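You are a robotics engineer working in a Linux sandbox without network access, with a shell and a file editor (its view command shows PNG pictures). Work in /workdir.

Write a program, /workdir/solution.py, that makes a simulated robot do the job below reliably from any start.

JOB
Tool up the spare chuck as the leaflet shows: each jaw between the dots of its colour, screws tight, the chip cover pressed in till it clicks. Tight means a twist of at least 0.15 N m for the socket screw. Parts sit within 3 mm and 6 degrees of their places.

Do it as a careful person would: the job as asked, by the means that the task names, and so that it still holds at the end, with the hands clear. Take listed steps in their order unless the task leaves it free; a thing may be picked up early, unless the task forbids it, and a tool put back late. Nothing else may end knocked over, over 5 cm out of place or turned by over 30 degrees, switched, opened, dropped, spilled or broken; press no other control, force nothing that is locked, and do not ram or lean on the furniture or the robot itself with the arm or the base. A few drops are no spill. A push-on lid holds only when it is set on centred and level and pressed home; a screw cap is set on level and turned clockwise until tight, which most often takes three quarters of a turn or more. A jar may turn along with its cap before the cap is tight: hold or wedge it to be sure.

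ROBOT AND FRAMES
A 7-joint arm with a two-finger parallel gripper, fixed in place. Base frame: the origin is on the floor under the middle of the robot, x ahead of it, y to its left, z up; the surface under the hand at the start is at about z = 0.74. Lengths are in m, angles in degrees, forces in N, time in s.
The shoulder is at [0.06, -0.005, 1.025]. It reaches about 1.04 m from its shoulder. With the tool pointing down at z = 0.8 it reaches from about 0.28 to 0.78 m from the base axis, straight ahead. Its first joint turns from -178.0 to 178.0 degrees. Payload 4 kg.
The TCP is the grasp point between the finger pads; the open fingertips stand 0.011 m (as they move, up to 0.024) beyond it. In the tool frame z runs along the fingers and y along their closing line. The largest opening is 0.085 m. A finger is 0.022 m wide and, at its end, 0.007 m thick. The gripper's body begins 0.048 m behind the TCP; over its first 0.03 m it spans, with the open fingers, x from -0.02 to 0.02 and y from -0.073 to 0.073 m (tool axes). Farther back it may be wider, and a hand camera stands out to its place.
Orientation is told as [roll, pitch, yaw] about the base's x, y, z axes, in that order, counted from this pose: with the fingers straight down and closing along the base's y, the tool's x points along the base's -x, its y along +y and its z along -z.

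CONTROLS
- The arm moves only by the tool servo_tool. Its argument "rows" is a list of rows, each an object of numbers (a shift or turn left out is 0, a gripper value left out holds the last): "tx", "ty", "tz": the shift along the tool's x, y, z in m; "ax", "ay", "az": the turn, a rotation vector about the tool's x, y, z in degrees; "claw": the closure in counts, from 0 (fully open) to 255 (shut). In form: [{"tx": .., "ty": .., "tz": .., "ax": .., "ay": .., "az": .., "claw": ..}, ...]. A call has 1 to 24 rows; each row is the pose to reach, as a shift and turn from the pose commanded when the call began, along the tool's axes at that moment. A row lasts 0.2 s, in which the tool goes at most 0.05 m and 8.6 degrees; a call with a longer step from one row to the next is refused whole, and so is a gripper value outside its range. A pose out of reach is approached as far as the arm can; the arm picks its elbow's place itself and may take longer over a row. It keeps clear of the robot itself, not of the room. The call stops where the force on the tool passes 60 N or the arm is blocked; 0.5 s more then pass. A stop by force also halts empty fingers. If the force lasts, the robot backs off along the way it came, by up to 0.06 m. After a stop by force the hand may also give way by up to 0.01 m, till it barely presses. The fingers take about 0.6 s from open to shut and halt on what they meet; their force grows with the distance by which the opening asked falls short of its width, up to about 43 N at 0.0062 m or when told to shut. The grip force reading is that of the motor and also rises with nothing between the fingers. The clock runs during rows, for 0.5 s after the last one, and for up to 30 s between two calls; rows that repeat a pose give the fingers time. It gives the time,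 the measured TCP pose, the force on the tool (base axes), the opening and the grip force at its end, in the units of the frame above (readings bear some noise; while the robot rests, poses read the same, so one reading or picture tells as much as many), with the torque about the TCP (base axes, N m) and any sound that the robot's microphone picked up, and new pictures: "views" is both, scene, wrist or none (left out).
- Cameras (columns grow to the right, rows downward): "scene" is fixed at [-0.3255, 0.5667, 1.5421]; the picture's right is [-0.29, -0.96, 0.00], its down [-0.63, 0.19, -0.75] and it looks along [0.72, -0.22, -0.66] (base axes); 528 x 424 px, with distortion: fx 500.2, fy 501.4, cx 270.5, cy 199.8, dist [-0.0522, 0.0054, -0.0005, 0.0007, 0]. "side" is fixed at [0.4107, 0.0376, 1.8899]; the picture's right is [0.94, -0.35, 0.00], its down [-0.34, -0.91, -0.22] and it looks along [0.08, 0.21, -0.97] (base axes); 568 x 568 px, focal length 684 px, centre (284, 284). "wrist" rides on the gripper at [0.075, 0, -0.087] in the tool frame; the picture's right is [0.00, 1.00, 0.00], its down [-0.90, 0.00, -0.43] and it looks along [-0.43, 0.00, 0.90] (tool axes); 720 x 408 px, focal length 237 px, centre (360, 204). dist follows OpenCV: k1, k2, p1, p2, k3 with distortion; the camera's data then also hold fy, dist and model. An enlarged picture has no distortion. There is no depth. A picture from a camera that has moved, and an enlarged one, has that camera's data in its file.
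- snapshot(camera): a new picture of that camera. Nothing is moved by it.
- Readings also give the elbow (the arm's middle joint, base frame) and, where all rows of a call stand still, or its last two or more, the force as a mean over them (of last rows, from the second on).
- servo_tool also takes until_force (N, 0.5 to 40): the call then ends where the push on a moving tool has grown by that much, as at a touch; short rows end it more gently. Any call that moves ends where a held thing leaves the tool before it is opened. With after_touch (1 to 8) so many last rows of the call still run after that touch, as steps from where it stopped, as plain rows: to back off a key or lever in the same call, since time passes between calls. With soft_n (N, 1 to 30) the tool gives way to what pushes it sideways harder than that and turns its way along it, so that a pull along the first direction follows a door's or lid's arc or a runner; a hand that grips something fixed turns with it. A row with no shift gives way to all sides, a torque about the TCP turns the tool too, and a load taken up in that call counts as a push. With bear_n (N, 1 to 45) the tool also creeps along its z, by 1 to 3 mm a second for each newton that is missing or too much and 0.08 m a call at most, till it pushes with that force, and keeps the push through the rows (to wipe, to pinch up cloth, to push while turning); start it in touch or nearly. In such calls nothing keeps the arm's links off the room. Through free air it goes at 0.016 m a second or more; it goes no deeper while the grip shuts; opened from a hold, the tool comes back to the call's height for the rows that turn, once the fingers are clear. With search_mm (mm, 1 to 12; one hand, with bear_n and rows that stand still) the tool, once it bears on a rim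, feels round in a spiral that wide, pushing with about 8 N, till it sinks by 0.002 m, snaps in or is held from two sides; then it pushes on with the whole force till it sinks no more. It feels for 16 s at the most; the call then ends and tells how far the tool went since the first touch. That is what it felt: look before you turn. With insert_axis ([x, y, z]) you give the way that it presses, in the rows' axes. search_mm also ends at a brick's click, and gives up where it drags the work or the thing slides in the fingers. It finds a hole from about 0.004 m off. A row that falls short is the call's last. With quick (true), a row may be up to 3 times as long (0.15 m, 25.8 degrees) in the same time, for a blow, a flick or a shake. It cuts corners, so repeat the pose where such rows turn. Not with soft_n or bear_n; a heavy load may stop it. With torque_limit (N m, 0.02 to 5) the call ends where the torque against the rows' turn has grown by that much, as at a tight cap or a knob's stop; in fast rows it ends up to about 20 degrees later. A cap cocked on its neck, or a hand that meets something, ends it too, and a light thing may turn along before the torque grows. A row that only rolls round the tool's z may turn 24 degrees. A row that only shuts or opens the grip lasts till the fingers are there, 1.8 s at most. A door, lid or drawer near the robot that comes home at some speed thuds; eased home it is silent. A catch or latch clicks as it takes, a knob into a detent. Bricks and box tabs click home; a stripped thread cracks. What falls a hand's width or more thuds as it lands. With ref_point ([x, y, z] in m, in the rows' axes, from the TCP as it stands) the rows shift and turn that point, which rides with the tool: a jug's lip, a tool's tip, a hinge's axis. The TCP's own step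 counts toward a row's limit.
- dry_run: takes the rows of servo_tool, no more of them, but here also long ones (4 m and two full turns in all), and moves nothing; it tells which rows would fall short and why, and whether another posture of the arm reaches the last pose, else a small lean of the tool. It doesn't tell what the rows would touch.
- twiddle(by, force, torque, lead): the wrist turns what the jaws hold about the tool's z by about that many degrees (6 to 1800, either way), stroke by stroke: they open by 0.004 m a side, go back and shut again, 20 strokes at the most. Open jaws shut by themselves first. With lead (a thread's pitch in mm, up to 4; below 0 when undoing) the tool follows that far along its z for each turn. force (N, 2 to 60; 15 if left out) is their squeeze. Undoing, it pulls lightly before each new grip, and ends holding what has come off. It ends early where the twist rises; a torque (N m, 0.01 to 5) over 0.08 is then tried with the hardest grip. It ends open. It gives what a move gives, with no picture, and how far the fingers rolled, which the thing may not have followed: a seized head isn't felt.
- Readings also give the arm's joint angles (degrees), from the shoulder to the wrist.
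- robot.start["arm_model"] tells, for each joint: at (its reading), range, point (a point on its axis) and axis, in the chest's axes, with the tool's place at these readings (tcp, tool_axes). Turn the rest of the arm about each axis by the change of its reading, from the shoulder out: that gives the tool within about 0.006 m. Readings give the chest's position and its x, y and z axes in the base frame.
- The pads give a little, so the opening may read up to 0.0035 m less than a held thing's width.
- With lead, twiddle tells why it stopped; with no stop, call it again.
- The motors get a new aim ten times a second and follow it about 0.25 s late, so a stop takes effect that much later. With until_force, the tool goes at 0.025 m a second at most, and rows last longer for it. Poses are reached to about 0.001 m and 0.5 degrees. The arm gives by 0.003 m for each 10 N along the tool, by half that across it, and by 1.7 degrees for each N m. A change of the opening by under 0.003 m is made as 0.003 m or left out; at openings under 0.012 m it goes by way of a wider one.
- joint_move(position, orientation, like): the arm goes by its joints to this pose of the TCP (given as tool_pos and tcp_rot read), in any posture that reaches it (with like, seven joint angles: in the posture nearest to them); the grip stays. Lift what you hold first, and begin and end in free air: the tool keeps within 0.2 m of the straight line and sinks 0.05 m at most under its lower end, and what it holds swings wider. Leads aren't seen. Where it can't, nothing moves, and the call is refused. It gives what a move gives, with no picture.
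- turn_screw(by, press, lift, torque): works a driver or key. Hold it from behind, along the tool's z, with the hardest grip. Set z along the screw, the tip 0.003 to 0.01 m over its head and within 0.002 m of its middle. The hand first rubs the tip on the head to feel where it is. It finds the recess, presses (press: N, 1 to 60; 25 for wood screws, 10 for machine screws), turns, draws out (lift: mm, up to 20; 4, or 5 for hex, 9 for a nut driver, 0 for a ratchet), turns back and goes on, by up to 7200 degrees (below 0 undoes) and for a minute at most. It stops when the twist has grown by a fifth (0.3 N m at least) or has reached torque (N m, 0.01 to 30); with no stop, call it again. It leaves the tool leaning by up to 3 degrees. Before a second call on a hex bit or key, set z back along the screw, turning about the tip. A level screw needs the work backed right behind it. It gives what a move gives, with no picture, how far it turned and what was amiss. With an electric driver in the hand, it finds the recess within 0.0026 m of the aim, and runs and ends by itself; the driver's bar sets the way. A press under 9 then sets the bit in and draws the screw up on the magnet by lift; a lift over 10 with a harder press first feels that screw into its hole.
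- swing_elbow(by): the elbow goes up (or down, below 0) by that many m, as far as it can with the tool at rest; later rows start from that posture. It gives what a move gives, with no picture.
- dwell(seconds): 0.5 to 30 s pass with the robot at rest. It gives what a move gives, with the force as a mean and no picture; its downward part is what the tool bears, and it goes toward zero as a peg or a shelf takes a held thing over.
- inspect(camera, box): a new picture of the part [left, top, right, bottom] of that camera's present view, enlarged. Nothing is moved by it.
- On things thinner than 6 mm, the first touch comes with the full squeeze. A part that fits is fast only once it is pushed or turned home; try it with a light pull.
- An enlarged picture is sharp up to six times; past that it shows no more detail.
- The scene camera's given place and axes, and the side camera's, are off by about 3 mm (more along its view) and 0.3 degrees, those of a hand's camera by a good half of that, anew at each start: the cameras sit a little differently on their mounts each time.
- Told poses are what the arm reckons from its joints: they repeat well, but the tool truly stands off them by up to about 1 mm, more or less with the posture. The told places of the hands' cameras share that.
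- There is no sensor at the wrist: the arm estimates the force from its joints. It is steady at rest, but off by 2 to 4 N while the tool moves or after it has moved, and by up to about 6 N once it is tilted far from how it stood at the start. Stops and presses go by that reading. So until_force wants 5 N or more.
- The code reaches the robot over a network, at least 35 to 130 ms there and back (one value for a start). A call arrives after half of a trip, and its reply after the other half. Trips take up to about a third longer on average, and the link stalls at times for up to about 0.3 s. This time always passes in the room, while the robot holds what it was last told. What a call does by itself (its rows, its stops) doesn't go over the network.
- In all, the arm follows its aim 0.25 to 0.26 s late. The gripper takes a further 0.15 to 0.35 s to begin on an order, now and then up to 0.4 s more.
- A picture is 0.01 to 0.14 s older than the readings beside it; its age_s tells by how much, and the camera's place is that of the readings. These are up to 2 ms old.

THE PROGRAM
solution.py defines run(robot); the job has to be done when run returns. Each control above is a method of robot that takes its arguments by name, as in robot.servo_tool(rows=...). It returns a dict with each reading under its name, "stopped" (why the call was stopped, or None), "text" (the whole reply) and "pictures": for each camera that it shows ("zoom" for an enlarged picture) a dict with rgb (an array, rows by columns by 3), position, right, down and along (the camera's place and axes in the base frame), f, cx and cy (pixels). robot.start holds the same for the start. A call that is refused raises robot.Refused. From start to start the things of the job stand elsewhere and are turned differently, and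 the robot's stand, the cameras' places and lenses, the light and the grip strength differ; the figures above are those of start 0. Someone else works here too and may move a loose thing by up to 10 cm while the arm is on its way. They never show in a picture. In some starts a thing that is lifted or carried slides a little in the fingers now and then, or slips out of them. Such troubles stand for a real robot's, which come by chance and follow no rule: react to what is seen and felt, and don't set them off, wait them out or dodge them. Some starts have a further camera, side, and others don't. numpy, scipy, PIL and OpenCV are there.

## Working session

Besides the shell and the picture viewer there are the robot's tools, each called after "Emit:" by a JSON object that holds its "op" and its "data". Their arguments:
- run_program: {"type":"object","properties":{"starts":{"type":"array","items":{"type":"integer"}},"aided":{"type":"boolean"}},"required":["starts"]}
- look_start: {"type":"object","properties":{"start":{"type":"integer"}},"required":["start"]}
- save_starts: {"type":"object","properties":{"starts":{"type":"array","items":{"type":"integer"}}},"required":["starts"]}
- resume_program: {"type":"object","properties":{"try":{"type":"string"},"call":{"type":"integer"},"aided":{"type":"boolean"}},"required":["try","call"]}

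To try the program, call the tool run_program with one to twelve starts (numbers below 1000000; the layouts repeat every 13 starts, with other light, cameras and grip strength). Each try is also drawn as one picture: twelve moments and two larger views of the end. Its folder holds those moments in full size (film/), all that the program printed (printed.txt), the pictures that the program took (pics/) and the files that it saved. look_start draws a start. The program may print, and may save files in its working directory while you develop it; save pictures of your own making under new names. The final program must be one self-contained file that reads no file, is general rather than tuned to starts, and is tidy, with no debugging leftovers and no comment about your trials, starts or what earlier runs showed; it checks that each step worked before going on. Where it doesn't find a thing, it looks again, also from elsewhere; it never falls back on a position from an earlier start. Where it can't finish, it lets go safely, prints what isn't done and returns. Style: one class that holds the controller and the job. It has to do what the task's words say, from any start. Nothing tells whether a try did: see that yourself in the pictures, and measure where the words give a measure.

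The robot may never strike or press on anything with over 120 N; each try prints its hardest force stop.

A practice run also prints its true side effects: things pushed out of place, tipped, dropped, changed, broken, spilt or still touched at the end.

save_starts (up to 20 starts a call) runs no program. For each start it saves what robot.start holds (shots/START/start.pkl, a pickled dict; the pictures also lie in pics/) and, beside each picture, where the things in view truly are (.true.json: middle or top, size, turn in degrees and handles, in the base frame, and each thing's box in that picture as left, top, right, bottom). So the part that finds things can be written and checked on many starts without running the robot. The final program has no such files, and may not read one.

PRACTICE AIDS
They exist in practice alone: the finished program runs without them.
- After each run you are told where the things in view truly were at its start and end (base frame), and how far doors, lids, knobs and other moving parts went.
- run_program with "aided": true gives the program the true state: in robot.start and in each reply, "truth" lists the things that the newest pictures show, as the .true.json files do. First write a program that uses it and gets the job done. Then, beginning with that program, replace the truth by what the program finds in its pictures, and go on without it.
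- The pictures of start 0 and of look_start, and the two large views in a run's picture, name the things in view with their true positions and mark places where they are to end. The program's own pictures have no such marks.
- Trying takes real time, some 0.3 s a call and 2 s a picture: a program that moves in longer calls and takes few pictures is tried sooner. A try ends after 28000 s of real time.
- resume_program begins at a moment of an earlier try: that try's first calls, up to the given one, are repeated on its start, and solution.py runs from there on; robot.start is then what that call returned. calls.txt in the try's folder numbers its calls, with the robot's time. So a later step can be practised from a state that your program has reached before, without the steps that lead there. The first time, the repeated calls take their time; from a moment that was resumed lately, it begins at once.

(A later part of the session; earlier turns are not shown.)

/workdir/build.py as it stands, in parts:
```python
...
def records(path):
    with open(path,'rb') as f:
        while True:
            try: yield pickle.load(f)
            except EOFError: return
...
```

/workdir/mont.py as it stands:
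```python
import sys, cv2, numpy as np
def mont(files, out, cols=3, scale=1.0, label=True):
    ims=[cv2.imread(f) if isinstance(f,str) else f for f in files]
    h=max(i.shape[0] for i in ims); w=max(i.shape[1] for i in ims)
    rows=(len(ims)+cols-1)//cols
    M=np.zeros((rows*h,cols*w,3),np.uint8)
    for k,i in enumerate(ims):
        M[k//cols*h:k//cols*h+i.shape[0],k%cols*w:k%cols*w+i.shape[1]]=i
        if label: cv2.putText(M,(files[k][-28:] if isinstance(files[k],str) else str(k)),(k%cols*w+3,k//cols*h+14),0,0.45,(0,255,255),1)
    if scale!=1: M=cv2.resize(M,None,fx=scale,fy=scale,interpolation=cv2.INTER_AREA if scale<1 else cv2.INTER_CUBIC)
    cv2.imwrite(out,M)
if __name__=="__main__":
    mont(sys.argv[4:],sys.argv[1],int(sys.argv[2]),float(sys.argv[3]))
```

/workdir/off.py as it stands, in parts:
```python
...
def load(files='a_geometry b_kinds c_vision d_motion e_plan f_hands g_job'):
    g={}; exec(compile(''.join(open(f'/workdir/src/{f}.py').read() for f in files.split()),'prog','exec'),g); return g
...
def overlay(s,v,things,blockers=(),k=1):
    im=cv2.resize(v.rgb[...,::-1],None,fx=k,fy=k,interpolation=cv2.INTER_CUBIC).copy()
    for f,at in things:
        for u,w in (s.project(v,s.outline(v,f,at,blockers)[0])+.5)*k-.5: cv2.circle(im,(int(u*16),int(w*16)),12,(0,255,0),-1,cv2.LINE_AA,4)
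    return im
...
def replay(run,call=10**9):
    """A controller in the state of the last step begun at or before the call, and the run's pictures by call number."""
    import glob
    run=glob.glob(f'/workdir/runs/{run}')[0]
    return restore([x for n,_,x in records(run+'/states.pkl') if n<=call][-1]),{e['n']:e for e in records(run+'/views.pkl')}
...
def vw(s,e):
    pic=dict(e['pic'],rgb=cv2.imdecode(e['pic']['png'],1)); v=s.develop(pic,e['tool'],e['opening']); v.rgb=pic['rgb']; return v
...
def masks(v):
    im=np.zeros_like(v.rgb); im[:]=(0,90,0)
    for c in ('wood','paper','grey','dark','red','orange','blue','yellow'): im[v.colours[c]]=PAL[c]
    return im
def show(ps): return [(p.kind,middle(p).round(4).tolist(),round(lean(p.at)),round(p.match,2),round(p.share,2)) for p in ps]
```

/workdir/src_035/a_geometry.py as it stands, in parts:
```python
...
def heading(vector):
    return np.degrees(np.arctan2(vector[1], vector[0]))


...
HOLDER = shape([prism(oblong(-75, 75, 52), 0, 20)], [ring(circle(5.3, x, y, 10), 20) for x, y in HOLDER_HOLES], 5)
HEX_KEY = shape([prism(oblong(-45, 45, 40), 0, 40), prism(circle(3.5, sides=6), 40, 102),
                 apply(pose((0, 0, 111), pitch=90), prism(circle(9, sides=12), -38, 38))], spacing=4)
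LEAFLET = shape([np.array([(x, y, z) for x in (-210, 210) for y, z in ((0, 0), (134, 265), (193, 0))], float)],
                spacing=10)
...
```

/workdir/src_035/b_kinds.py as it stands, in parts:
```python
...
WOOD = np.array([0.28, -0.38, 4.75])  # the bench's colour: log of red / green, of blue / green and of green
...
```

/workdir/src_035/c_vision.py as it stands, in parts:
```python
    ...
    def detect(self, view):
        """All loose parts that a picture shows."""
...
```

View /workdir/pics/x.jpg

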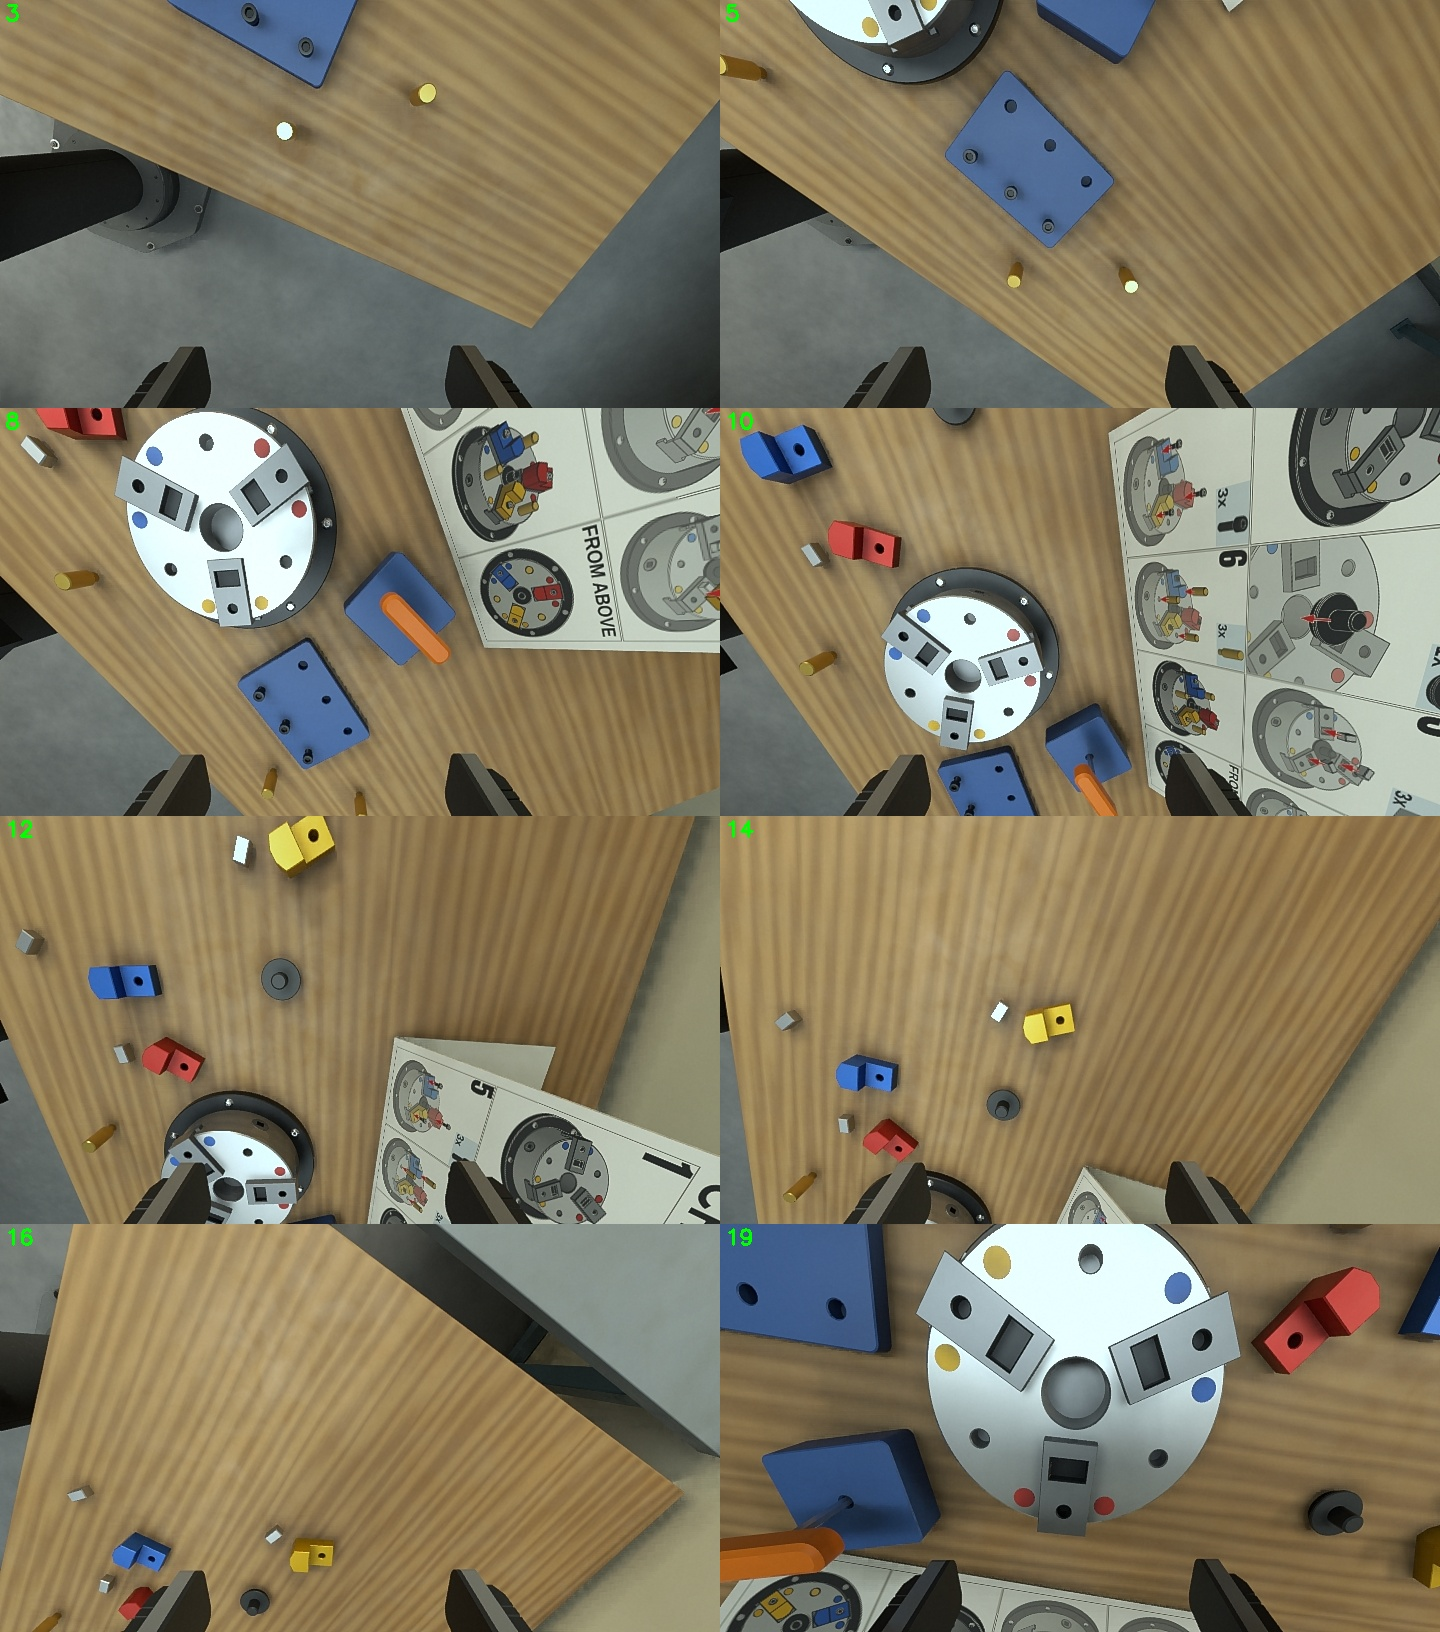

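```bash
cd /workdir && cat off.py; cat colstat.py
```

```text
import pickle,sys,time,numpy as np,cv2
from mont import mont
np.set_printoptions(precision=3,suppress=True,linewidth=200)
def load(files='a_geometry b_kinds c_vision d_motion e_plan f_hands g_job'):
    g={}; exec(compile(''.join(open(f'/workdir/src/{f}.py').read() for f in files.split()),'prog','exec'),g); return g
globals().update(load())
def blank():
    s=ChuckSetter.__new__(ChuckSetter); s.mount=CAMERA_MOUNT; s.wood=np.array([.28,-.38,4.75]); s.bench=BENCH; s.chuck=None; s.fixtures=[]; s.steps=[]; s.loose=[]; s.shoulder=np.array([.06,0,1.025]); return s
def viewof(s,e,opening=.085):
    T=np.eye(4); T[:3,:3]=e['R']; T[:3,3]=e['p']; v=s.develop(e['pic'],T,opening); v.rgb=e['pic']['rgb']; return v
def overlay(s,v,things,blockers=(),k=1):
    im=cv2.resize(v.rgb[...,::-1],None,fx=k,fy=k,interpolation=cv2.INTER_CUBIC).copy()
    for f,at in things:
        for u,w in (s.project(v,s.outline(v,f,at,blockers)[0])+.5)*k-.5: cv2.circle(im,(int(u*16),int(w*16)),12,(0,255,0),-1,cv2.LINE_AA,4)
    return im
NAME={'jaw key':'jaw key','top jaw':'jaw','stop post':'stop post','socket screw':'screw','chip cover':'chip cover'}
from build import records
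S0=pickle.load(open('/workdir/shots/0/start.pkl','rb'))
class R0: start=S0
def replay(run,call=10**9):
    """A controller in the state of the last step begun at or before the call, and the run's pictures by call number."""
    import glob
    run=glob.glob(f'/workdir/runs/{run}')[0]
    return restore([x for n,_,x in records(run+'/states.pkl') if n<=call][-1]),{e['n']:e for e in records(run+'/views.pkl')}
def restore(d):
    s=ChuckSetter(R0); d=dict(d)
    un=lambda p: None if p is None else Record(**{'rough':False,**p,'form':globals()[p['form']] if isinstance(p['form'],str) else p['form']})
    for k in ('steps','loose'): d[k]=[un(p) for p in d[k]]
    d['held']=un(d['held']); d['fixtures']=[(globals()[f],at) for f,at in d['fixtures']]; vars(s).update(d)
    return s
def vw(s,e):
    pic=dict(e['pic'],rgb=cv2.imdecode(e['pic']['png'],1)); v=s.develop(pic,e['tool'],e['opening']); v.rgb=pic['rgb']; return v
PAL=dict(red=(0,0,255),orange=(0,128,255),blue=(255,0,0),yellow=(0,255,255),dark=(60,0,60),grey=(200,200,200),wood=(40,80,120),paper=(255,255,255))
def masks(v):
    im=np.zeros_like(v.rgb); im[:]=(0,90,0)
    for c in ('wood','paper','grey','dark','red','orange','blue','yellow'): im[v.colours[c]]=PAL[c]
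    return im
def show(ps): return [(p.kind,middle(p).round(4).tolist(),round(lean(p.at)),round(p.match,2),round(p.share,2)) for p in ps]
import pickle,numpy as np,cv2
from base import *
np.set_printoptions(precision=2,suppress=True,linewidth=200)
def chroma(rgb):
    g=np.log(cv2.GaussianBlur(rgb.astype(np.float32),(0,0),.8)+6)
    return np.dstack([g[...,0]-g[...,1],g[...,2]-g[...,1],g[...,1]])
M=np.full((900,1400,3),255,np.uint8)
col={'jaw key':(0,0,0),'top jaw':(255,0,255),'stop post':(0,160,0),'side':(0,200,200),'socket screw':(255,0,0),'chip cover':(255,150,0),'chuck parts holder':(120,60,0),'t-handle hex key':(0,0,255)}
def px(c,k): return (int(300+c[0]*200+700*k),int(400-c[1]*200)) if k==0 else (int(1050+c[2]*150),int(400-c[1]*200))
for s in range(101,113):
    L=pickle.load(open(f'runs/007_start{s}/log.pkl','rb')); W=[]
    for e in L[:-1]:
        c=chroma(e['pic']['rgb']); m=(c[...,0]>.12)&(c[...,0]<.5)&(c[...,1]<-.2)&(c[...,1]>-.8)
        if m.mean()<.15: continue
        w=np.median(c[m],0); W.append(w); c=c-w
        for q in c[m][::3000]:
            for k in (0,1): cv2.circle(M,px(q,k),1,(150,150,150),-1)
        for t in L[-1]['things']:
            if t['name'] not in col: continue
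            P=np.array(t['centre']); pts=[(P.copy(),t['name'])]
            if t['tilt']<40: pts[0][0][2]=t['foot_top_z'][1]
            if t['name']=='top jaw': pts[0][0][:]+=rz(t['yaw'])@[-.015,0,0]
            if t['name']=='stop post' and t['tilt']<40: pts.append((P+[0,0,-.003],'side'))
            for P,n in pts:
                u,v=proj(e['pic'],P)[0].astype(int)
                if 3<u<717 and 3<v<405:
                    for k in (0,1): cv2.circle(M,px(c[v,u],k),2,col[n],-1)
    print(s,np.median(W,0),np.std(W,0))
for k in (0,1):
    for a in np.arange(-2,2.1,.5):
        cv2.line(M,px((a,-2,a),k),px((a,2,a),k),(200,200,200) if a else (0,0,0)); cv2.line(M,px((-1.5,a,-2),k),px((1.7,a,2),k),(200,200,200) if a else (0,0,0))
cv2.imwrite('pics/tmp.png',M)
```

```bash
cd /workdir && cat > t30.py <<'EOF'
from off import *
s,V=replay('039_start745',100)
print(s.wood,[(f is HOLDER,f is HEX_KEY,f is LEAFLET,at[:3,3],heading(at[:3,0])) for f,at in s.fixtures], len(s.spots))
ims=[]
for n in (12,14):
    v=vw(s,V[n]); ims.append(np.hstack([overlay(s,v,s.fixtures),masks(v)])); print(show(s.detect(v)))
cv2.imwrite('pics/x.jpg',np.vstack(ims))
EOF
python3 t30.py
```

```text
[ 0.28 -0.38  4.75] [(True, False, False, array([ 0.452, -0.404,  0.74 ]), np.float64(88.12343721149733)), (False, True, False, array([ 0.607, -0.356,  0.74 ]), np.float64(103.36117573896223)), (False, False, True, array([ 0.694, -0.247,  0.74 ]), np.float64(-95.27215640224063))] 0
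[]
[]
```

View /workdir/pics/x.jpg

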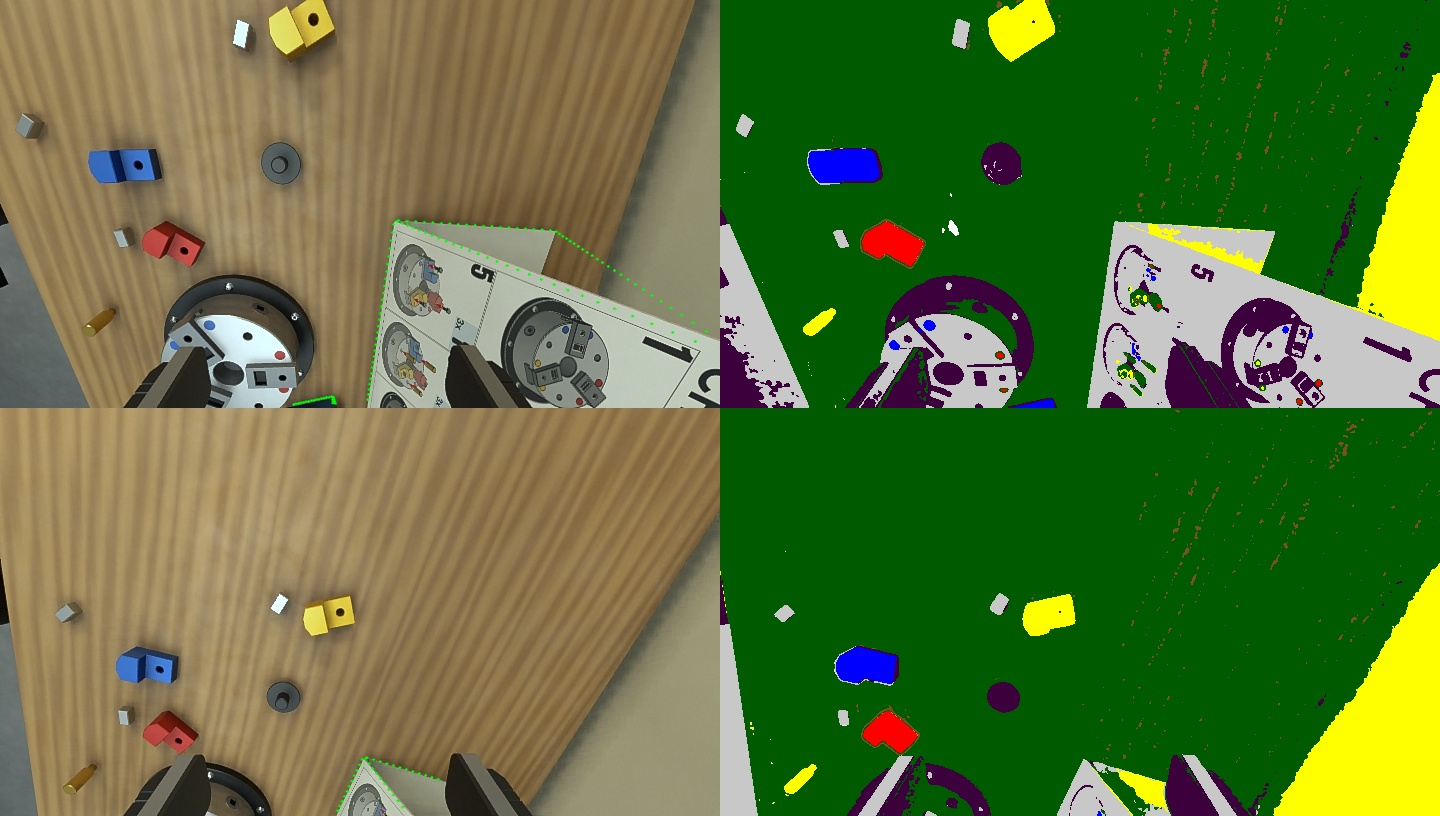

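```bash
cd /workdir && ls shots | tr '\n' ' '; du -sh shots; df -h . | tail -1; cat > t31.py <<'EOF'
from off import *
import glob
def tone(rgb):
    red, green, blue = cv2.split(np.log(cv2.GaussianBlur(rgb.astype(np.float32), (0, 0), 0.8) + 6))
    return np.dstack([red - green, blue - green, green])
s,V=replay('039_start745',100)
for n in list(V)[:12]:
    t=tone(cv2.imdecode(V[n]['pic']['png'],1))[::4,::4].reshape(-1,3)
    m=(t[:,0]>0.05)&(t[:,0]<.6)&(t[:,1]<-.15)&(t[:,1]>-.9)
    print(n,m.mean().round(2),np.median(t[m],0),np.percentile(t[m],[10,90],axis=0).T.round(2).tolist())
t=tone(cv2.imdecode(V[14]['pic']['png'],1)); print('wall',t[350,680],t[300,700])
seen=set()
for d in sorted(glob.glob('runs/0[23]*_start*')):
    k=d.split('start')[1]
    if k in seen or not os.path.exists(d+'/states.pkl') if (os:=__import__('os')) else 0: continue
    seen.add(k)
    st=next(iter(records(d+'/states.pkl')),None)
    if st: print(k,st[2]['wood'],end=' | ')
EOF
python3 t31.py
```

```text
0 1 10 1000 11 12 13 14 19 2 20 26 3 4 5 506 54321 6 600 601 602 603 604 605 606 607 608 609 610 611 612 613 614 615 616 617 618 619 7 8 9 999999 153M	shots
/dev/vda        252G   16G   66G  20% /
3 0.5 [ 0.131 -0.331  4.876] [[0.11, 0.15], [-0.38, -0.28], [4.78, 4.95]]
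5 0.64 [ 0.142 -0.345  4.845] [[0.12, 0.17], [-0.4, -0.29], [4.7, 4.96]]
8 0.48 [ 0.149 -0.346  4.851] [[0.12, 0.18], [-0.41, -0.28], [4.65, 4.99]]
10 0.37 [ 0.142 -0.331  4.882] [[0.12, 0.16], [-0.38, -0.28], [4.67, 4.99]]
12 0.65 [ 0.156 -0.363  4.82 ] [[0.12, 0.2], [-0.43, -0.3], [4.62, 4.98]]
14 0.83 [ 0.162 -0.375  4.882] [[0.13, 0.2], [-0.44, -0.32], [4.72, 5.04]]
16 0.69 [ 0.159 -0.374  4.927] [[0.13, 0.2], [-0.43, -0.32], [4.76, 5.07]]
19 0.48 [ 0.163 -0.353  4.668] [[0.13, 0.19], [-0.41, -0.28], [4.43, 4.83]]
22 0.54 [ 0.159 -0.345  4.657] [[0.13, 0.18], [-0.39, -0.29], [4.4, 4.78]]
24 0.57 [ 0.162 -0.359  4.778] [[0.13, 0.18], [-0.4, -0.3], [4.6, 4.88]]
26 0.54 [ 0.146 -0.33   4.833] [[0.12, 0.17], [-0.37, -0.27], [4.56, 4.95]]
28 0.43 [ 0.146 -0.352  4.887] [[0.12, 0.17], [-0.4, -0.29], [4.63, 5.0]]
wall [ 0.015 -0.236  5.035] [ 0.023 -0.232  5.058]
200 [ 0.294 -0.418  4.684] | 201 [ 0.236 -0.34   4.722] | 202 [ 0.284 -0.396  4.774] | 203 [ 0.279 -0.434  4.804] | 204 [ 0.308 -0.391  4.798] | 205 [ 0.286 -0.397  4.74 ] | 206 [ 0.308 -0.45   4.779] | 207 [ 0.28  -0.385  4.988] | 208 [ 0.26  -0.374  4.704] | 209 [ 0.285 -0.416  4.858] | 210 [ 0.275 -0.414  4.814] | 211 [ 0.238 -0.424  4.839] | 300 [ 0.241 -0.364  4.808] | 301 [ 0.277 -0.408  4.925] | 302 [ 0.292 -0.401  4.824] | 303 [ 0.242 -0.412  5.17 ] | 304 [ 0.183 -0.329  4.89 ] | 305 [ 0.299 -0.402  4.83 ] | 306 [ 0.276 -0.422  4.999] | 307 [ 0.256 -0.41   4.977] | 308 [ 0.258 -0.379  4.813] | 309 [ 0.3   -0.383  4.748] | 310 [ 0.26  -0.326  4.889] | 311 [ 0.237 -0.351  4.862] | 400 [ 0.234 -0.299  4.663] | 401 [ 0.276 -0.419  5.025] | 402 [ 0.32  -0.43   4.933] | 403 [ 0.269 -0.357  4.776] | 404 [ 0.272 -0.389  5.103] | 405 [ 0.22  -0.325  4.687] | 406 [ 0.258 -0.367  4.707] | 407 [ 0.295 -0.369  4.853] |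 408 [ 0.244 -0.348  4.8  ] | 409 [ 0.308 -0.429  4.707] | 410 [ 0.303 -0.388  4.535] | 411 [ 0.249 -0.381  4.893] | 500 [ 0.27  -0.37   4.752] | 501 [ 0.223 -0.342  4.789] | 502 [ 0.191 -0.352  4.764] | 503 [ 0.24  -0.377  4.892] | 504 [ 0.291 -0.395  4.873] | 505 [ 0.338 -0.414  4.717] | 507 [ 0.229 -0.346  5.095] | 506 [ 0.291 -0.399  4.964] | 700 [ 0.349 -0.414  4.88 ] | 701 [ 0.225 -0.431  4.969] | 702 [ 0.302 -0.386  4.794] | 703 [ 0.286 -0.399  4.738] | 704 [ 0.294 -0.389  4.674] | 705 [ 0.243 -0.379  4.975] | 706 [ 0.303 -0.398  4.911] | 707 [ 0.276 -0.396  4.796] | 710 [ 0.234 -0.348  4.979] | 711 [ 0.284 -0.441  4.763] | 712 [ 0.314 -0.383  4.811] | 713 [ 0.292 -0.409  4.966] | 714 [ 0.234 -0.368  4.589] | 715 [ 0.316 -0.414  4.785] | 716 [ 0.295 -0.404  4.751] | 717 [ 0.305 -0.37   4.673] | 718 [ 0.325 -0.39   4.767] | 719 [ 0.356 -0.417  4.842] | 720 [ 0.248 -0.359  4.644] | 721 [ 0.223 -0.288  4.881] | 730 [ 0.323 -0.436  4.652] | 731 [ 0.281 -0.361  5.049] | 732 [ 0.242 -0.365  4.751] | 733 [ 0.309 -0.437  4.746] | 734 [ 0.282 -0.337  4.595] | 735 [ 0.292 -0.43   4.803] | 736 [ 0.285 -0.422  4.759] | 737 [ 0.338 -0.477  4.909] | 738 [ 0.289 -0.356  4.865] | 739 [ 0.28  -0.39   4.845] | 740 [ 0.307 -0.406  4.678] | 741 [ 0.295 -0.388  4.679] | 742 [ 0.275 -0.362  4.749] | 743 [ 0.261 -0.344  4.792] | 744 [ 0.322 -0.379  4.332] | 745 [ 0.28 -0.38  4.75] | 746 [ 0.27  -0.411  4.816] | 747 [ 0.355 -0.431  4.7  ] | 748 [ 0.359 -0.429  4.71 ] | 
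```

Emit:
{"op": "save_starts", "data": {"starts": [745,2000,2001,2002,2003,2004,2005,2006,2007,2008,2009,2010,2011,2012,2013,2014,2015,2016,2017,2018]}}

```text
shots/745: start.pkl, pics/000_scene.true.json, pics/000_wrist.true.json, pics/000_side.true.json
shots/2000: start.pkl, pics/000_scene.true.json, pics/000_wrist.true.json, pics/000_side.true.json
shots/2001: start.pkl, pics/000_scene.true.json, pics/000_wrist.true.json, pics/000_side.true.json
shots/2002: start.pkl, pics/000_scene.true.json, pics/000_wrist.true.json, pics/000_side.true.json
shots/2003: start.pkl, pics/000_scene.true.json, pics/000_wrist.true.json, pics/000_side.true.json
shots/2004: start.pkl, pics/000_scene.true.json, pics/000_wrist.true.json, pics/000_side.true.json
shots/2005: start.pkl, pics/000_scene.true.json, pics/000_wrist.true.json, pics/000_side.true.json
shots/2006: start.pkl, pics/000_scene.true.json, pics/000_wrist.true.json, pics/000_side.true.json
shots/2007: start.pkl, pics/000_scene.true.json, pics/000_wrist.true.json, pics/000_side.true.json
shots/2008: start.pkl, pics/000_scene.true.json, pics/000_wrist.true.json, pics/000_side.true.json
shots/2009: start.pkl, pics/000_scene.true.json, pics/000_wrist.true.json, pics/000_side.true.json
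shots/2010: start.pkl, pics/000_scene.true.json, pics/000_wrist.true.json, pics/000_side.true.json
shots/2011: start.pkl, pics/000_scene.true.json, pics/000_wrist.true.json, pics/000_side.true.json
shots/2012: start.pkl, pics/000_scene.true.json, pics/000_wrist.true.json, pics/000_side.true.json
shots/2013: start.pkl, pics/000_scene.true.json, pics/000_wrist.true.json, pics/000_side.true.json
shots/2014: start.pkl, pics/000_scene.true.json, pics/000_wrist.true.json, pics/000_side.true.json
shots/2015: start.pkl, pics/000_scene.true.json, pics/000_wrist.true.json, pics/000_side.true.json
shots/2016: start.pkl, pics/000_scene.true.json, pics/000_wrist.true.json, pics/000_side.true.json
shots/2017: start.pkl, pics/000_scene.true.json, pics/000_wrist.true.json, pics/000_side.true.json
shots/2018: start.pkl, pics/000_scene.true.json, pics/000_wrist.true.json, pics/000_side.true.json
```

```bash
cd /workdir && cat > t32.py <<'EOF'
from off import *
import glob,os
def tone(rgb):
    red, green, blue = cv2.split(np.log(cv2.GaussianBlur(rgb.astype(np.float32), (0, 0), 0.8) + 6))
    return np.dstack([red - green, blue - green, green])
for d in sorted(glob.glob('shots/*'),key=lambda d:int(d[6:])):
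    S=pickle.load(open(d+'/start.pkl','rb')); t=tone(S['pictures']['wrist']['rgb'])[::4,::4].reshape(-1,3)
    w=WOOD; o=[]
    for win in (3,2,1):
        m=(np.abs(t[:,:2]-w[:2])<win*np.array((0.08,0.11))).all(1); w=np.median(t[m],0); o.append((m.mean().round(2).item(),w.round(2).tolist()))
    m=(t[:,0]-t[:,1]>0.3)&(t[:,1]<-.12)
    print(d[6:],o,'| warm',m.mean().round(2),np.median(t[m],0).round(2))
EOF
python3 t32.py
```

```text
0 [(0.68, [0.15000000596046448, -0.20000000298023224, 4.96999979019165]), (0.82, [0.05000000074505806, -0.10000000149011612, 4.989999771118164]), (0.58, [0.03999999910593033, -0.07000000029802322, 4.989999771118164])] | warm 0.39 [ 0.25 -0.4   4.99]
1 [(0.77, [0.23999999463558197, -0.33000001311302185, 5.039999961853027]), (0.54, [0.25999999046325684, -0.3700000047683716, 5.050000190734863]), (0.41, [0.27000001072883606, -0.38999998569488525, 5.059999942779541])] | warm 0.47 [ 0.27 -0.38  5.05]
2 [(0.77, [0.15000000596046448, -0.23000000417232513, 4.78000020980835]), (0.88, [0.10999999940395355, -0.14000000059604645, 4.739999771118164]), (0.52, [0.07000000029802322, -0.10000000149011612, 4.389999866485596])] | warm 0.44 [ 0.27 -0.42  4.89]
3 [(0.67, [0.23000000417232513, -0.33000001311302185, 4.789999961853027]), (0.54, [0.25, -0.3700000047683716, 4.820000171661377]), (0.34, [0.27000001072883606, -0.4000000059604645, 4.869999885559082])] | warm 0.44 [ 0.26 -0.39  4.86]
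4 [(0.86, [0.23999999463558197, -0.36000001430511475, 4.699999809265137]), (0.64, [0.25999999046325684, -0.4000000059604645, 4.659999847412109]), (0.43, [0.2800000011920929, -0.41999998688697815, 4.71999979019165])] | warm 0.6 [ 0.27 -0.41  4.68]
5 [(0.74, [0.28999999165534973, -0.3400000035762787, 4.940000057220459]), (0.58, [0.30000001192092896, -0.3700000047683716, 4.940000057220459]), (0.42, [0.3199999928474426, -0.4000000059604645, 4.989999771118164])] | warm 0.57 [ 0.31 -0.38  4.95]
6 [(0.86, [0.23999999463558197, -0.3700000047683716, 4.849999904632568]), (0.68, [0.25, -0.3799999952316284, 4.869999885559082]), (0.58, [0.25, -0.38999998569488525, 4.880000114440918])] | warm 0.66 [ 0.25 -0.39  4.87]
7 [(0.76, [0.14000000059604645, -0.14000000059604645, 4.659999847412109]), (0.75, [0.07999999821186066, -0.05999999865889549, 4.570000171661377]), (0.62, [0.07000000029802322, -0.05999999865889549, 4.559999942779541])] | warm 0.37 [ 0.31 -0.38  4.71]
8 [(0.97, [0.14000000059604645, -0.14000000059604645, 4.760000228881836]), (0.68, [0.11999999731779099, -0.10999999940395355, 4.710000038146973]), (0.57, [0.10999999940395355, -0.10000000149011612, 4.710000038146973])] | warm 0.45 [ 0.32 -0.43  4.78]
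9 [(0.96, [0.10000000149011612, -0.15000000596046448, 4.889999866485596]), (0.69, [0.07999999821186066, -0.10999999940395355, 4.849999904632568]), (0.63, [0.07999999821186066, -0.10999999940395355, 4.869999885559082])] | warm 0.4 [ 0.3  -0.44  4.9 ]
10 [(0.74, [0.25999999046325684, -0.33000001311302185, 4.730000019073486]), (0.59, [0.2800000011920929, -0.3700000047683716, 4.739999771118164]), (0.43, [0.28999999165534973, -0.4000000059604645, 4.760000228881836])] | warm 0.56 [ 0.29 -0.38  4.75]
11 [(0.64, [0.11999999731779099, -0.23999999463558197, 4.710000038146973]), (0.81, [0.07999999821186066, -0.14000000059604645, 4.650000095367432]), (0.51, [0.05000000074505806, -0.10000000149011612, 4.519999980926514])] | warm 0.38 [ 0.26 -0.39  4.81]
12 [(0.61, [0.25999999046325684, -0.3400000035762787, 4.760000228881836]), (0.44, [0.27000001072883606, -0.3700000047683716, 4.769999980926514]), (0.35, [0.2800000011920929, -0.38999998569488525, 4.800000190734863])] | warm 0.41 [ 0.27 -0.38  4.78]
13 [(0.96, [0.10999999940395355, -0.14000000059604645, 4.760000228881836]), (0.71, [0.10000000149011612, -0.10000000149011612, 4.71999979019165]), (0.61, [0.09000000357627869, -0.09000000357627869, 4.75])] | warm 0.4 [ 0.3  -0.41  4.76]
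14 [(0.92, [0.2800000011920929, -0.3400000035762787, 4.670000076293945]), (0.66, [0.28999999165534973, -0.3700000047683716, 4.679999828338623]), (0.52, [0.30000001192092896, -0.3799999952316284, 4.690000057220459])] | warm 0.65 [ 0.3  -0.37  4.68]
19 [(0.71, [0.1599999964237213, -0.25999999046325684, 4.769999980926514]), (0.91, [0.10000000149011612, -0.1599999964237213, 4.800000190734863]), (0.51, [0.07000000029802322, -0.10999999940395355, 4.809999942779541])] | warm 0.45 [ 0.26 -0.39  4.79]
20 [(0.48, [0.10999999940395355, -0.20999999344348907, 4.849999904632568]), (0.93, [0.029999999329447746, -0.05999999865889549, 4.949999809265137]), (0.68, [0.019999999552965164, -0.05000000074505806, 4.889999866485596])] | warm 0.26 [ 0.24 -0.39  4.96]
26 [(0.81, [0.15000000596046448, -0.1899999976158142, 5.019999980926514]), (0.83, [0.10999999940395355, -0.12999999523162842, 4.840000152587891]), (0.6, [0.07000000029802322, -0.07999999821186066, 4.590000152587891])] | warm 0.49 [ 0.27 -0.38  5.13]
506 [(0.8, [0.18000000715255737, -0.1599999964237213, 4.940000057220459]), (0.72, [0.07000000029802322, -0.07999999821186066, 4.860000133514404]), (0.53, [0.07000000029802322, -0.05999999865889549, 4.860000133514404])] | warm 0.44 [ 0.29 -0.4   5.02]
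600 [(0.59, [0.23000000417232513, -0.3799999952316284, 4.849999904632568]), (0.49, [0.23999999463558197, -0.4000000059604645, 4.869999885559082]), (0.38, [0.25, -0.41999998688697815, 4.900000095367432])] | warm 0.45 [ 0.24 -0.41  4.89]
601 [(0.89, [0.1899999976158142, -0.1899999976158142, 4.639999866485596]), (0.78, [0.14000000059604645, -0.12999999523162842, 4.46999979019165]), (0.58, [0.10999999940395355, -0.10000000149011612, 4.409999847412109])] | warm 0.56 [ 0.28 -0.32  4.69]
602 [(0.72, [0.23000000417232513, -0.33000001311302185, 4.829999923706055]), (0.63, [0.23000000417232513, -0.3400000035762787, 4.840000152587891]), (0.55, [0.23999999463558197, -0.3400000035762787, 4.849999904632568])] | warm 0.59 [ 0.24 -0.34  4.84]
603 [(0.59, [0.25999999046325684, -0.3100000023841858, 4.730000019073486]), (0.45, [0.27000001072883606, -0.3499999940395355, 4.769999980926514]), (0.31, [0.28999999165534973, -0.3700000047683716, 4.789999961853027])] | warm 0.42 [ 0.28 -0.36  4.79]
604 [(0.94, [0.2800000011920929, -0.4099999964237213, 4.829999923706055]), (0.69, [0.30000001192092896, -0.4300000071525574, 4.840000152587891]), (0.59, [0.30000001192092896, -0.4399999976158142, 4.849999904632568])] | warm 0.77 [ 0.29 -0.43  4.83]
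605 [(0.72, [0.23999999463558197, -0.28999999165534973, 5.019999980926514]), (0.55, [0.2800000011920929, -0.3799999952316284, 5.059999942779541]), (0.35, [0.30000001192092896, -0.4099999964237213, 5.099999904632568])] | warm 0.46 [ 0.29 -0.4   5.09]
606 [(0.94, [0.3100000023841858, -0.36000001430511475, 4.699999809265137]), (0.59, [0.33000001311302185, -0.4099999964237213, 4.710000038146973]), (0.5, [0.3400000035762787, -0.41999998688697815, 4.710000038146973])] | warm 0.62 [ 0.33 -0.41  4.7 ]
607 [(0.94, [0.09000000357627869, -0.11999999731779099, 4.760000228881836]), (0.73, [0.07000000029802322, -0.07000000029802322, 4.659999847412109]), (0.65, [0.05999999865889549, -0.07000000029802322, 4.730000019073486])] | warm 0.32 [ 0.29 -0.42  4.81]
608 [(0.51, [0.23999999463558197, -0.3400000035762787, 4.800000190734863]), (0.39, [0.25, -0.3700000047683716, 4.829999923706055]), (0.33, [0.25, -0.3799999952316284, 4.849999904632568])] | warm 0.36 [ 0.25 -0.37  4.84]
609 [(0.56, [0.23000000417232513, -0.36000001430511475, 4.769999980926514]), (0.47, [0.23999999463558197, -0.3799999952316284, 4.789999961853027]), (0.36, [0.25, -0.4000000059604645, 4.789999961853027])] | warm 0.44 [ 0.24 -0.39  4.79]
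610 [(0.99, [0.1899999976158142, -0.1899999976158142, 4.78000020980835]), (0.76, [0.14000000059604645, -0.12999999523162842, 4.71999979019165]), (0.56, [0.10999999940395355, -0.10999999940395355, 4.679999828338623])] | warm 0.59 [ 0.29 -0.33  4.81]
611 [(0.95, [0.09000000357627869, -0.15000000596046448, 4.670000076293945]), (0.69, [0.07000000029802322, -0.10999999940395355, 4.570000171661377]), (0.55, [0.05999999865889549, -0.09000000357627869, 4.630000114440918])] | warm 0.45 [ 0.27 -0.41  4.73]
612 [(0.69, [0.23000000417232513, -0.3100000023841858, 4.75]), (0.6, [0.23999999463558197, -0.3199999928474426, 4.75]), (0.55, [0.23999999463558197, -0.3199999928474426, 4.760000228881836])] | warm 0.58 [ 0.24 -0.32  4.75]
613 [(0.95, [0.17000000178813934, -0.18000000715255737, 4.800000190734863]), (0.68, [0.11999999731779099, -0.14000000059604645, 4.75]), (0.52, [0.10999999940395355, -0.10999999940395355, 4.769999980926514])] | warm 0.53 [ 0.31 -0.41  4.8 ]
614 [(0.64, [0.25, -0.3400000035762787, 4.769999980926514]), (0.44, [0.27000001072883606, -0.3799999952316284, 4.78000020980835]), (0.36, [0.2800000011920929, -0.4000000059604645, 4.800000190734863])] | warm 0.42 [ 0.27 -0.39  4.79]
615 [(0.82, [0.23000000417232513, -0.33000001311302185, 4.690000057220459]), (0.65, [0.27000001072883606, -0.4099999964237213, 4.650000095367432]), (0.39, [0.2800000011920929, -0.4399999976158142, 4.710000038146973])] | warm 0.56 [ 0.28 -0.43  4.67]
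616 [(0.87, [0.12999999523162842, -0.17000000178813934, 4.789999961853027]), (0.66, [0.05999999865889549, -0.10000000149011612, 4.75]), (0.52, [0.05000000074505806, -0.07999999821186066, 4.769999980926514])] | warm 0.45 [ 0.29 -0.43  4.8 ]
617 [(0.81, [0.23999999463558197, -0.3100000023841858, 4.78000020980835]), (0.67, [0.25, -0.33000001311302185, 4.789999961853027]), (0.55, [0.25999999046325684, -0.3400000035762787, 4.809999942779541])] | warm 0.59 [ 0.26 -0.34  4.81]
618 [(0.98, [0.1599999964237213, -0.17000000178813934, 4.739999771118164]), (0.71, [0.10000000149011612, -0.10000000149011612, 4.679999828338623]), (0.5, [0.09000000357627869, -0.07999999821186066, 4.679999828338623])] | warm 0.52 [ 0.31 -0.4   4.79]
619 [(0.96, [0.15000000596046448, -0.12999999523162842, 4.71999979019165]), (0.71, [0.12999999523162842, -0.10000000149011612, 4.579999923706055]), (0.59, [0.11999999731779099, -0.09000000357627869, 4.659999847412109])] | warm 0.44 [ 0.33 -0.42  4.78]
745 [(0.44, [0.15000000596046448, -0.36000001430511475, 4.920000076293945]), (0.47, [0.14000000059604645, -0.36000001430511475, 4.920000076293945]), (0.42, [0.15000000596046448, -0.36000001430511475, 4.929999828338623])] | warm 0.44 [ 0.15 -0.36  4.93]
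1000 [(0.75, [0.23999999463558197, -0.3799999952316284, 4.71999979019165]), (0.62, [0.25999999046325684, -0.4099999964237213, 4.739999771118164]), (0.44, [0.27000001072883606, -0.4399999976158142, 4.769999980926514])] | warm 0.62 [ 0.26 -0.41  4.74]
2000 [(0.89, [0.15000000596046448, -0.15000000596046448, 4.760000228881836]), (0.68, [0.10000000149011612, -0.10000000149011612, 4.710000038146973]), (0.54, [0.09000000357627869, -0.07000000029802322, 4.730000019073486])] | warm 0.45 [ 0.31 -0.39  4.77]
2001 [(0.65, [0.23999999463558197, -0.3100000023841858, 4.889999866485596]), (0.53, [0.25, -0.3499999940395355, 4.920000076293945]), (0.33, [0.27000001072883606, -0.3799999952316284, 4.929999828338623])] | warm 0.47 [ 0.26 -0.36  4.93]
2002 [(0.48, [0.20000000298023224, -0.30000001192092896, 4.820000171661377]), (0.46, [0.20000000298023224, -0.3100000023841858, 4.829999923706055]), (0.24, [0.23000000417232513, -0.3499999940395355, 4.940000057220459])] | warm 0.28 [ 0.23 -0.35  4.92]
2003 [(0.92, [0.25999999046325684, -0.3700000047683716, 4.809999942779541]), (0.7, [0.2800000011920929, -0.4000000059604645, 4.809999942779541]), (0.6, [0.2800000011920929, -0.4099999964237213, 4.840000152587891])] | warm 0.73 [ 0.27 -0.4   4.82]
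2004 [(0.91, [0.17000000178813934, -0.1899999976158142, 4.639999866485596]), (0.71, [0.10999999940395355, -0.11999999731779099, 4.579999923706055]), (0.51, [0.10000000149011612, -0.09000000357627869, 4.570000171661377])] | warm 0.52 [ 0.32 -0.4   4.65]
2005 [(0.96, [0.17000000178813934, -0.20000000298023224, 4.53000020980835]), (0.69, [0.10999999940395355, -0.14000000059604645, 4.489999771118164]), (0.51, [0.07999999821186066, -0.10000000149011612, 4.489999771118164])] | warm 0.55 [ 0.31 -0.42  4.55]
2006 [(0.94, [0.27000001072883606, -0.3799999952316284, 4.869999885559082]), (0.7, [0.28999999165534973, -0.4099999964237213, 4.860000133514404]), (0.53, [0.30000001192092896, -0.4300000071525574, 4.889999866485596])] | warm 0.71 [ 0.29 -0.41  4.86]
2007 [(0.47, [0.23000000417232513, -0.3700000047683716, 4.71999979019165]), (0.36, [0.23999999463558197, -0.38999998569488525, 4.75]), (0.31, [0.23999999463558197, -0.4000000059604645, 4.760000228881836])] | warm 0.35 [ 0.24 -0.4   4.75]
2008 [(0.92, [0.18000000715255737, -0.1899999976158142, 4.940000057220459]), (0.76, [0.14000000059604645, -0.11999999731779099, 4.949999809265137]), (0.51, [0.10000000149011612, -0.09000000357627869, 4.889999866485596])] | warm 0.53 [ 0.31 -0.4   4.91]
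2009 [(0.65, [0.2800000011920929, -0.33000001311302185, 4.75]), (0.5, [0.30000001192092896, -0.36000001430511475, 4.789999961853027]), (0.38, [0.3100000023841858, -0.3799999952316284, 4.789999961853027])] | warm 0.48 [ 0.3  -0.37  4.8 ]
2010 [(0.6, [0.23000000417232513, -0.36000001430511475, 5.079999923706055]), (0.39, [0.23999999463558197, -0.38999998569488525, 5.090000152587891]), (0.34, [0.23999999463558197, -0.4000000059604645, 5.110000133514404])] | warm 0.38 [ 0.24 -0.39  5.09]
2011 [(0.56, [0.20000000298023224, -0.3100000023841858, 4.789999961853027]), (0.54, [0.20999999344348907, -0.33000001311302185, 4.800000190734863]), (0.25, [0.23000000417232513, -0.3799999952316284, 4.869999885559082])] | warm 0.36 [ 0.23 -0.38  4.86]
2012 [(0.59, [0.25999999046325684, -0.3199999928474426, 4.559999942779541]), (0.44, [0.27000001072883606, -0.36000001430511475, 4.590000152587891]), (0.36, [0.2800000011920929, -0.3799999952316284, 4.630000114440918])] | warm 0.4 [ 0.28 -0.37  4.61]
2013 [(0.9, [0.14000000059604645, -0.20000000298023224, 4.96999979019165]), (0.76, [0.09000000357627869, -0.14000000059604645, 4.840000152587891]), (0.55, [0.05999999865889549, -0.09000000357627869, 4.639999866485596])] | warm 0.52 [ 0.27 -0.41  5.1 ]
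2014 [(0.67, [0.1899999976158142, -0.27000001072883606, 5.0]), (0.69, [0.15000000596046448, -0.23999999463558197, 4.989999771118164]), (0.21, [0.10999999940395355, -0.20999999344348907, 4.019999980926514])] | warm 0.45 [ 0.25 -0.38  5.09]
2015 [(0.63, [0.23999999463558197, -0.33000001311302185, 4.920000076293945]), (0.47, [0.25, -0.36000001430511475, 4.929999828338623]), (0.38, [0.25999999046325684, -0.3799999952316284, 4.949999809265137])] | warm 0.43 [ 0.26 -0.37  4.95]
2016 [(0.83, [0.25, -0.36000001430511475, 4.849999904632568]), (0.62, [0.25999999046325684, -0.3799999952316284, 4.849999904632568]), (0.54, [0.27000001072883606, -0.38999998569488525, 4.860000133514404])] | warm 0.61 [ 0.26 -0.38  4.85]
2017 [(0.63, [0.2199999988079071, -0.3100000023841858, 4.989999771118164]), (0.55, [0.2199999988079071, -0.33000001311302185, 5.019999980926514]), (0.39, [0.23000000417232513, -0.3499999940395355, 5.039999961853027])] | warm 0.42 [ 0.23 -0.35  5.03]
2018 [(0.72, [0.14000000059604645, -0.1599999964237213, 4.730000019073486]), (0.76, [0.10000000149011612, -0.09000000357627869, 4.519999980926514]), (0.65, [0.07999999821186066, -0.05999999865889549, 4.460000038146973])] | warm 0.35 [ 0.3  -0.39  4.9 ]
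54321 [(0.62, [0.11999999731779099, -0.17000000178813934, 4.920000076293945]), (0.84, [0.05000000074505806, -0.07000000029802322, 4.920000076293945]), (0.65, [0.03999999910593033, -0.05999999865889549, 4.909999847412109])] | warm 0.31 [ 0.27 -0.39  5.03]
999999 [(0.6, [0.14000000059604645, -0.23000000417232513, 4.710000038146973]), (0.92, [0.07999999821186066, -0.10000000149011612, 4.679999828338623]), (0.64, [0.03999999910593033, -0.05000000074505806, 4.400000095367432])] | warm 0.35 [ 0.26 -0.39  4.85]
```

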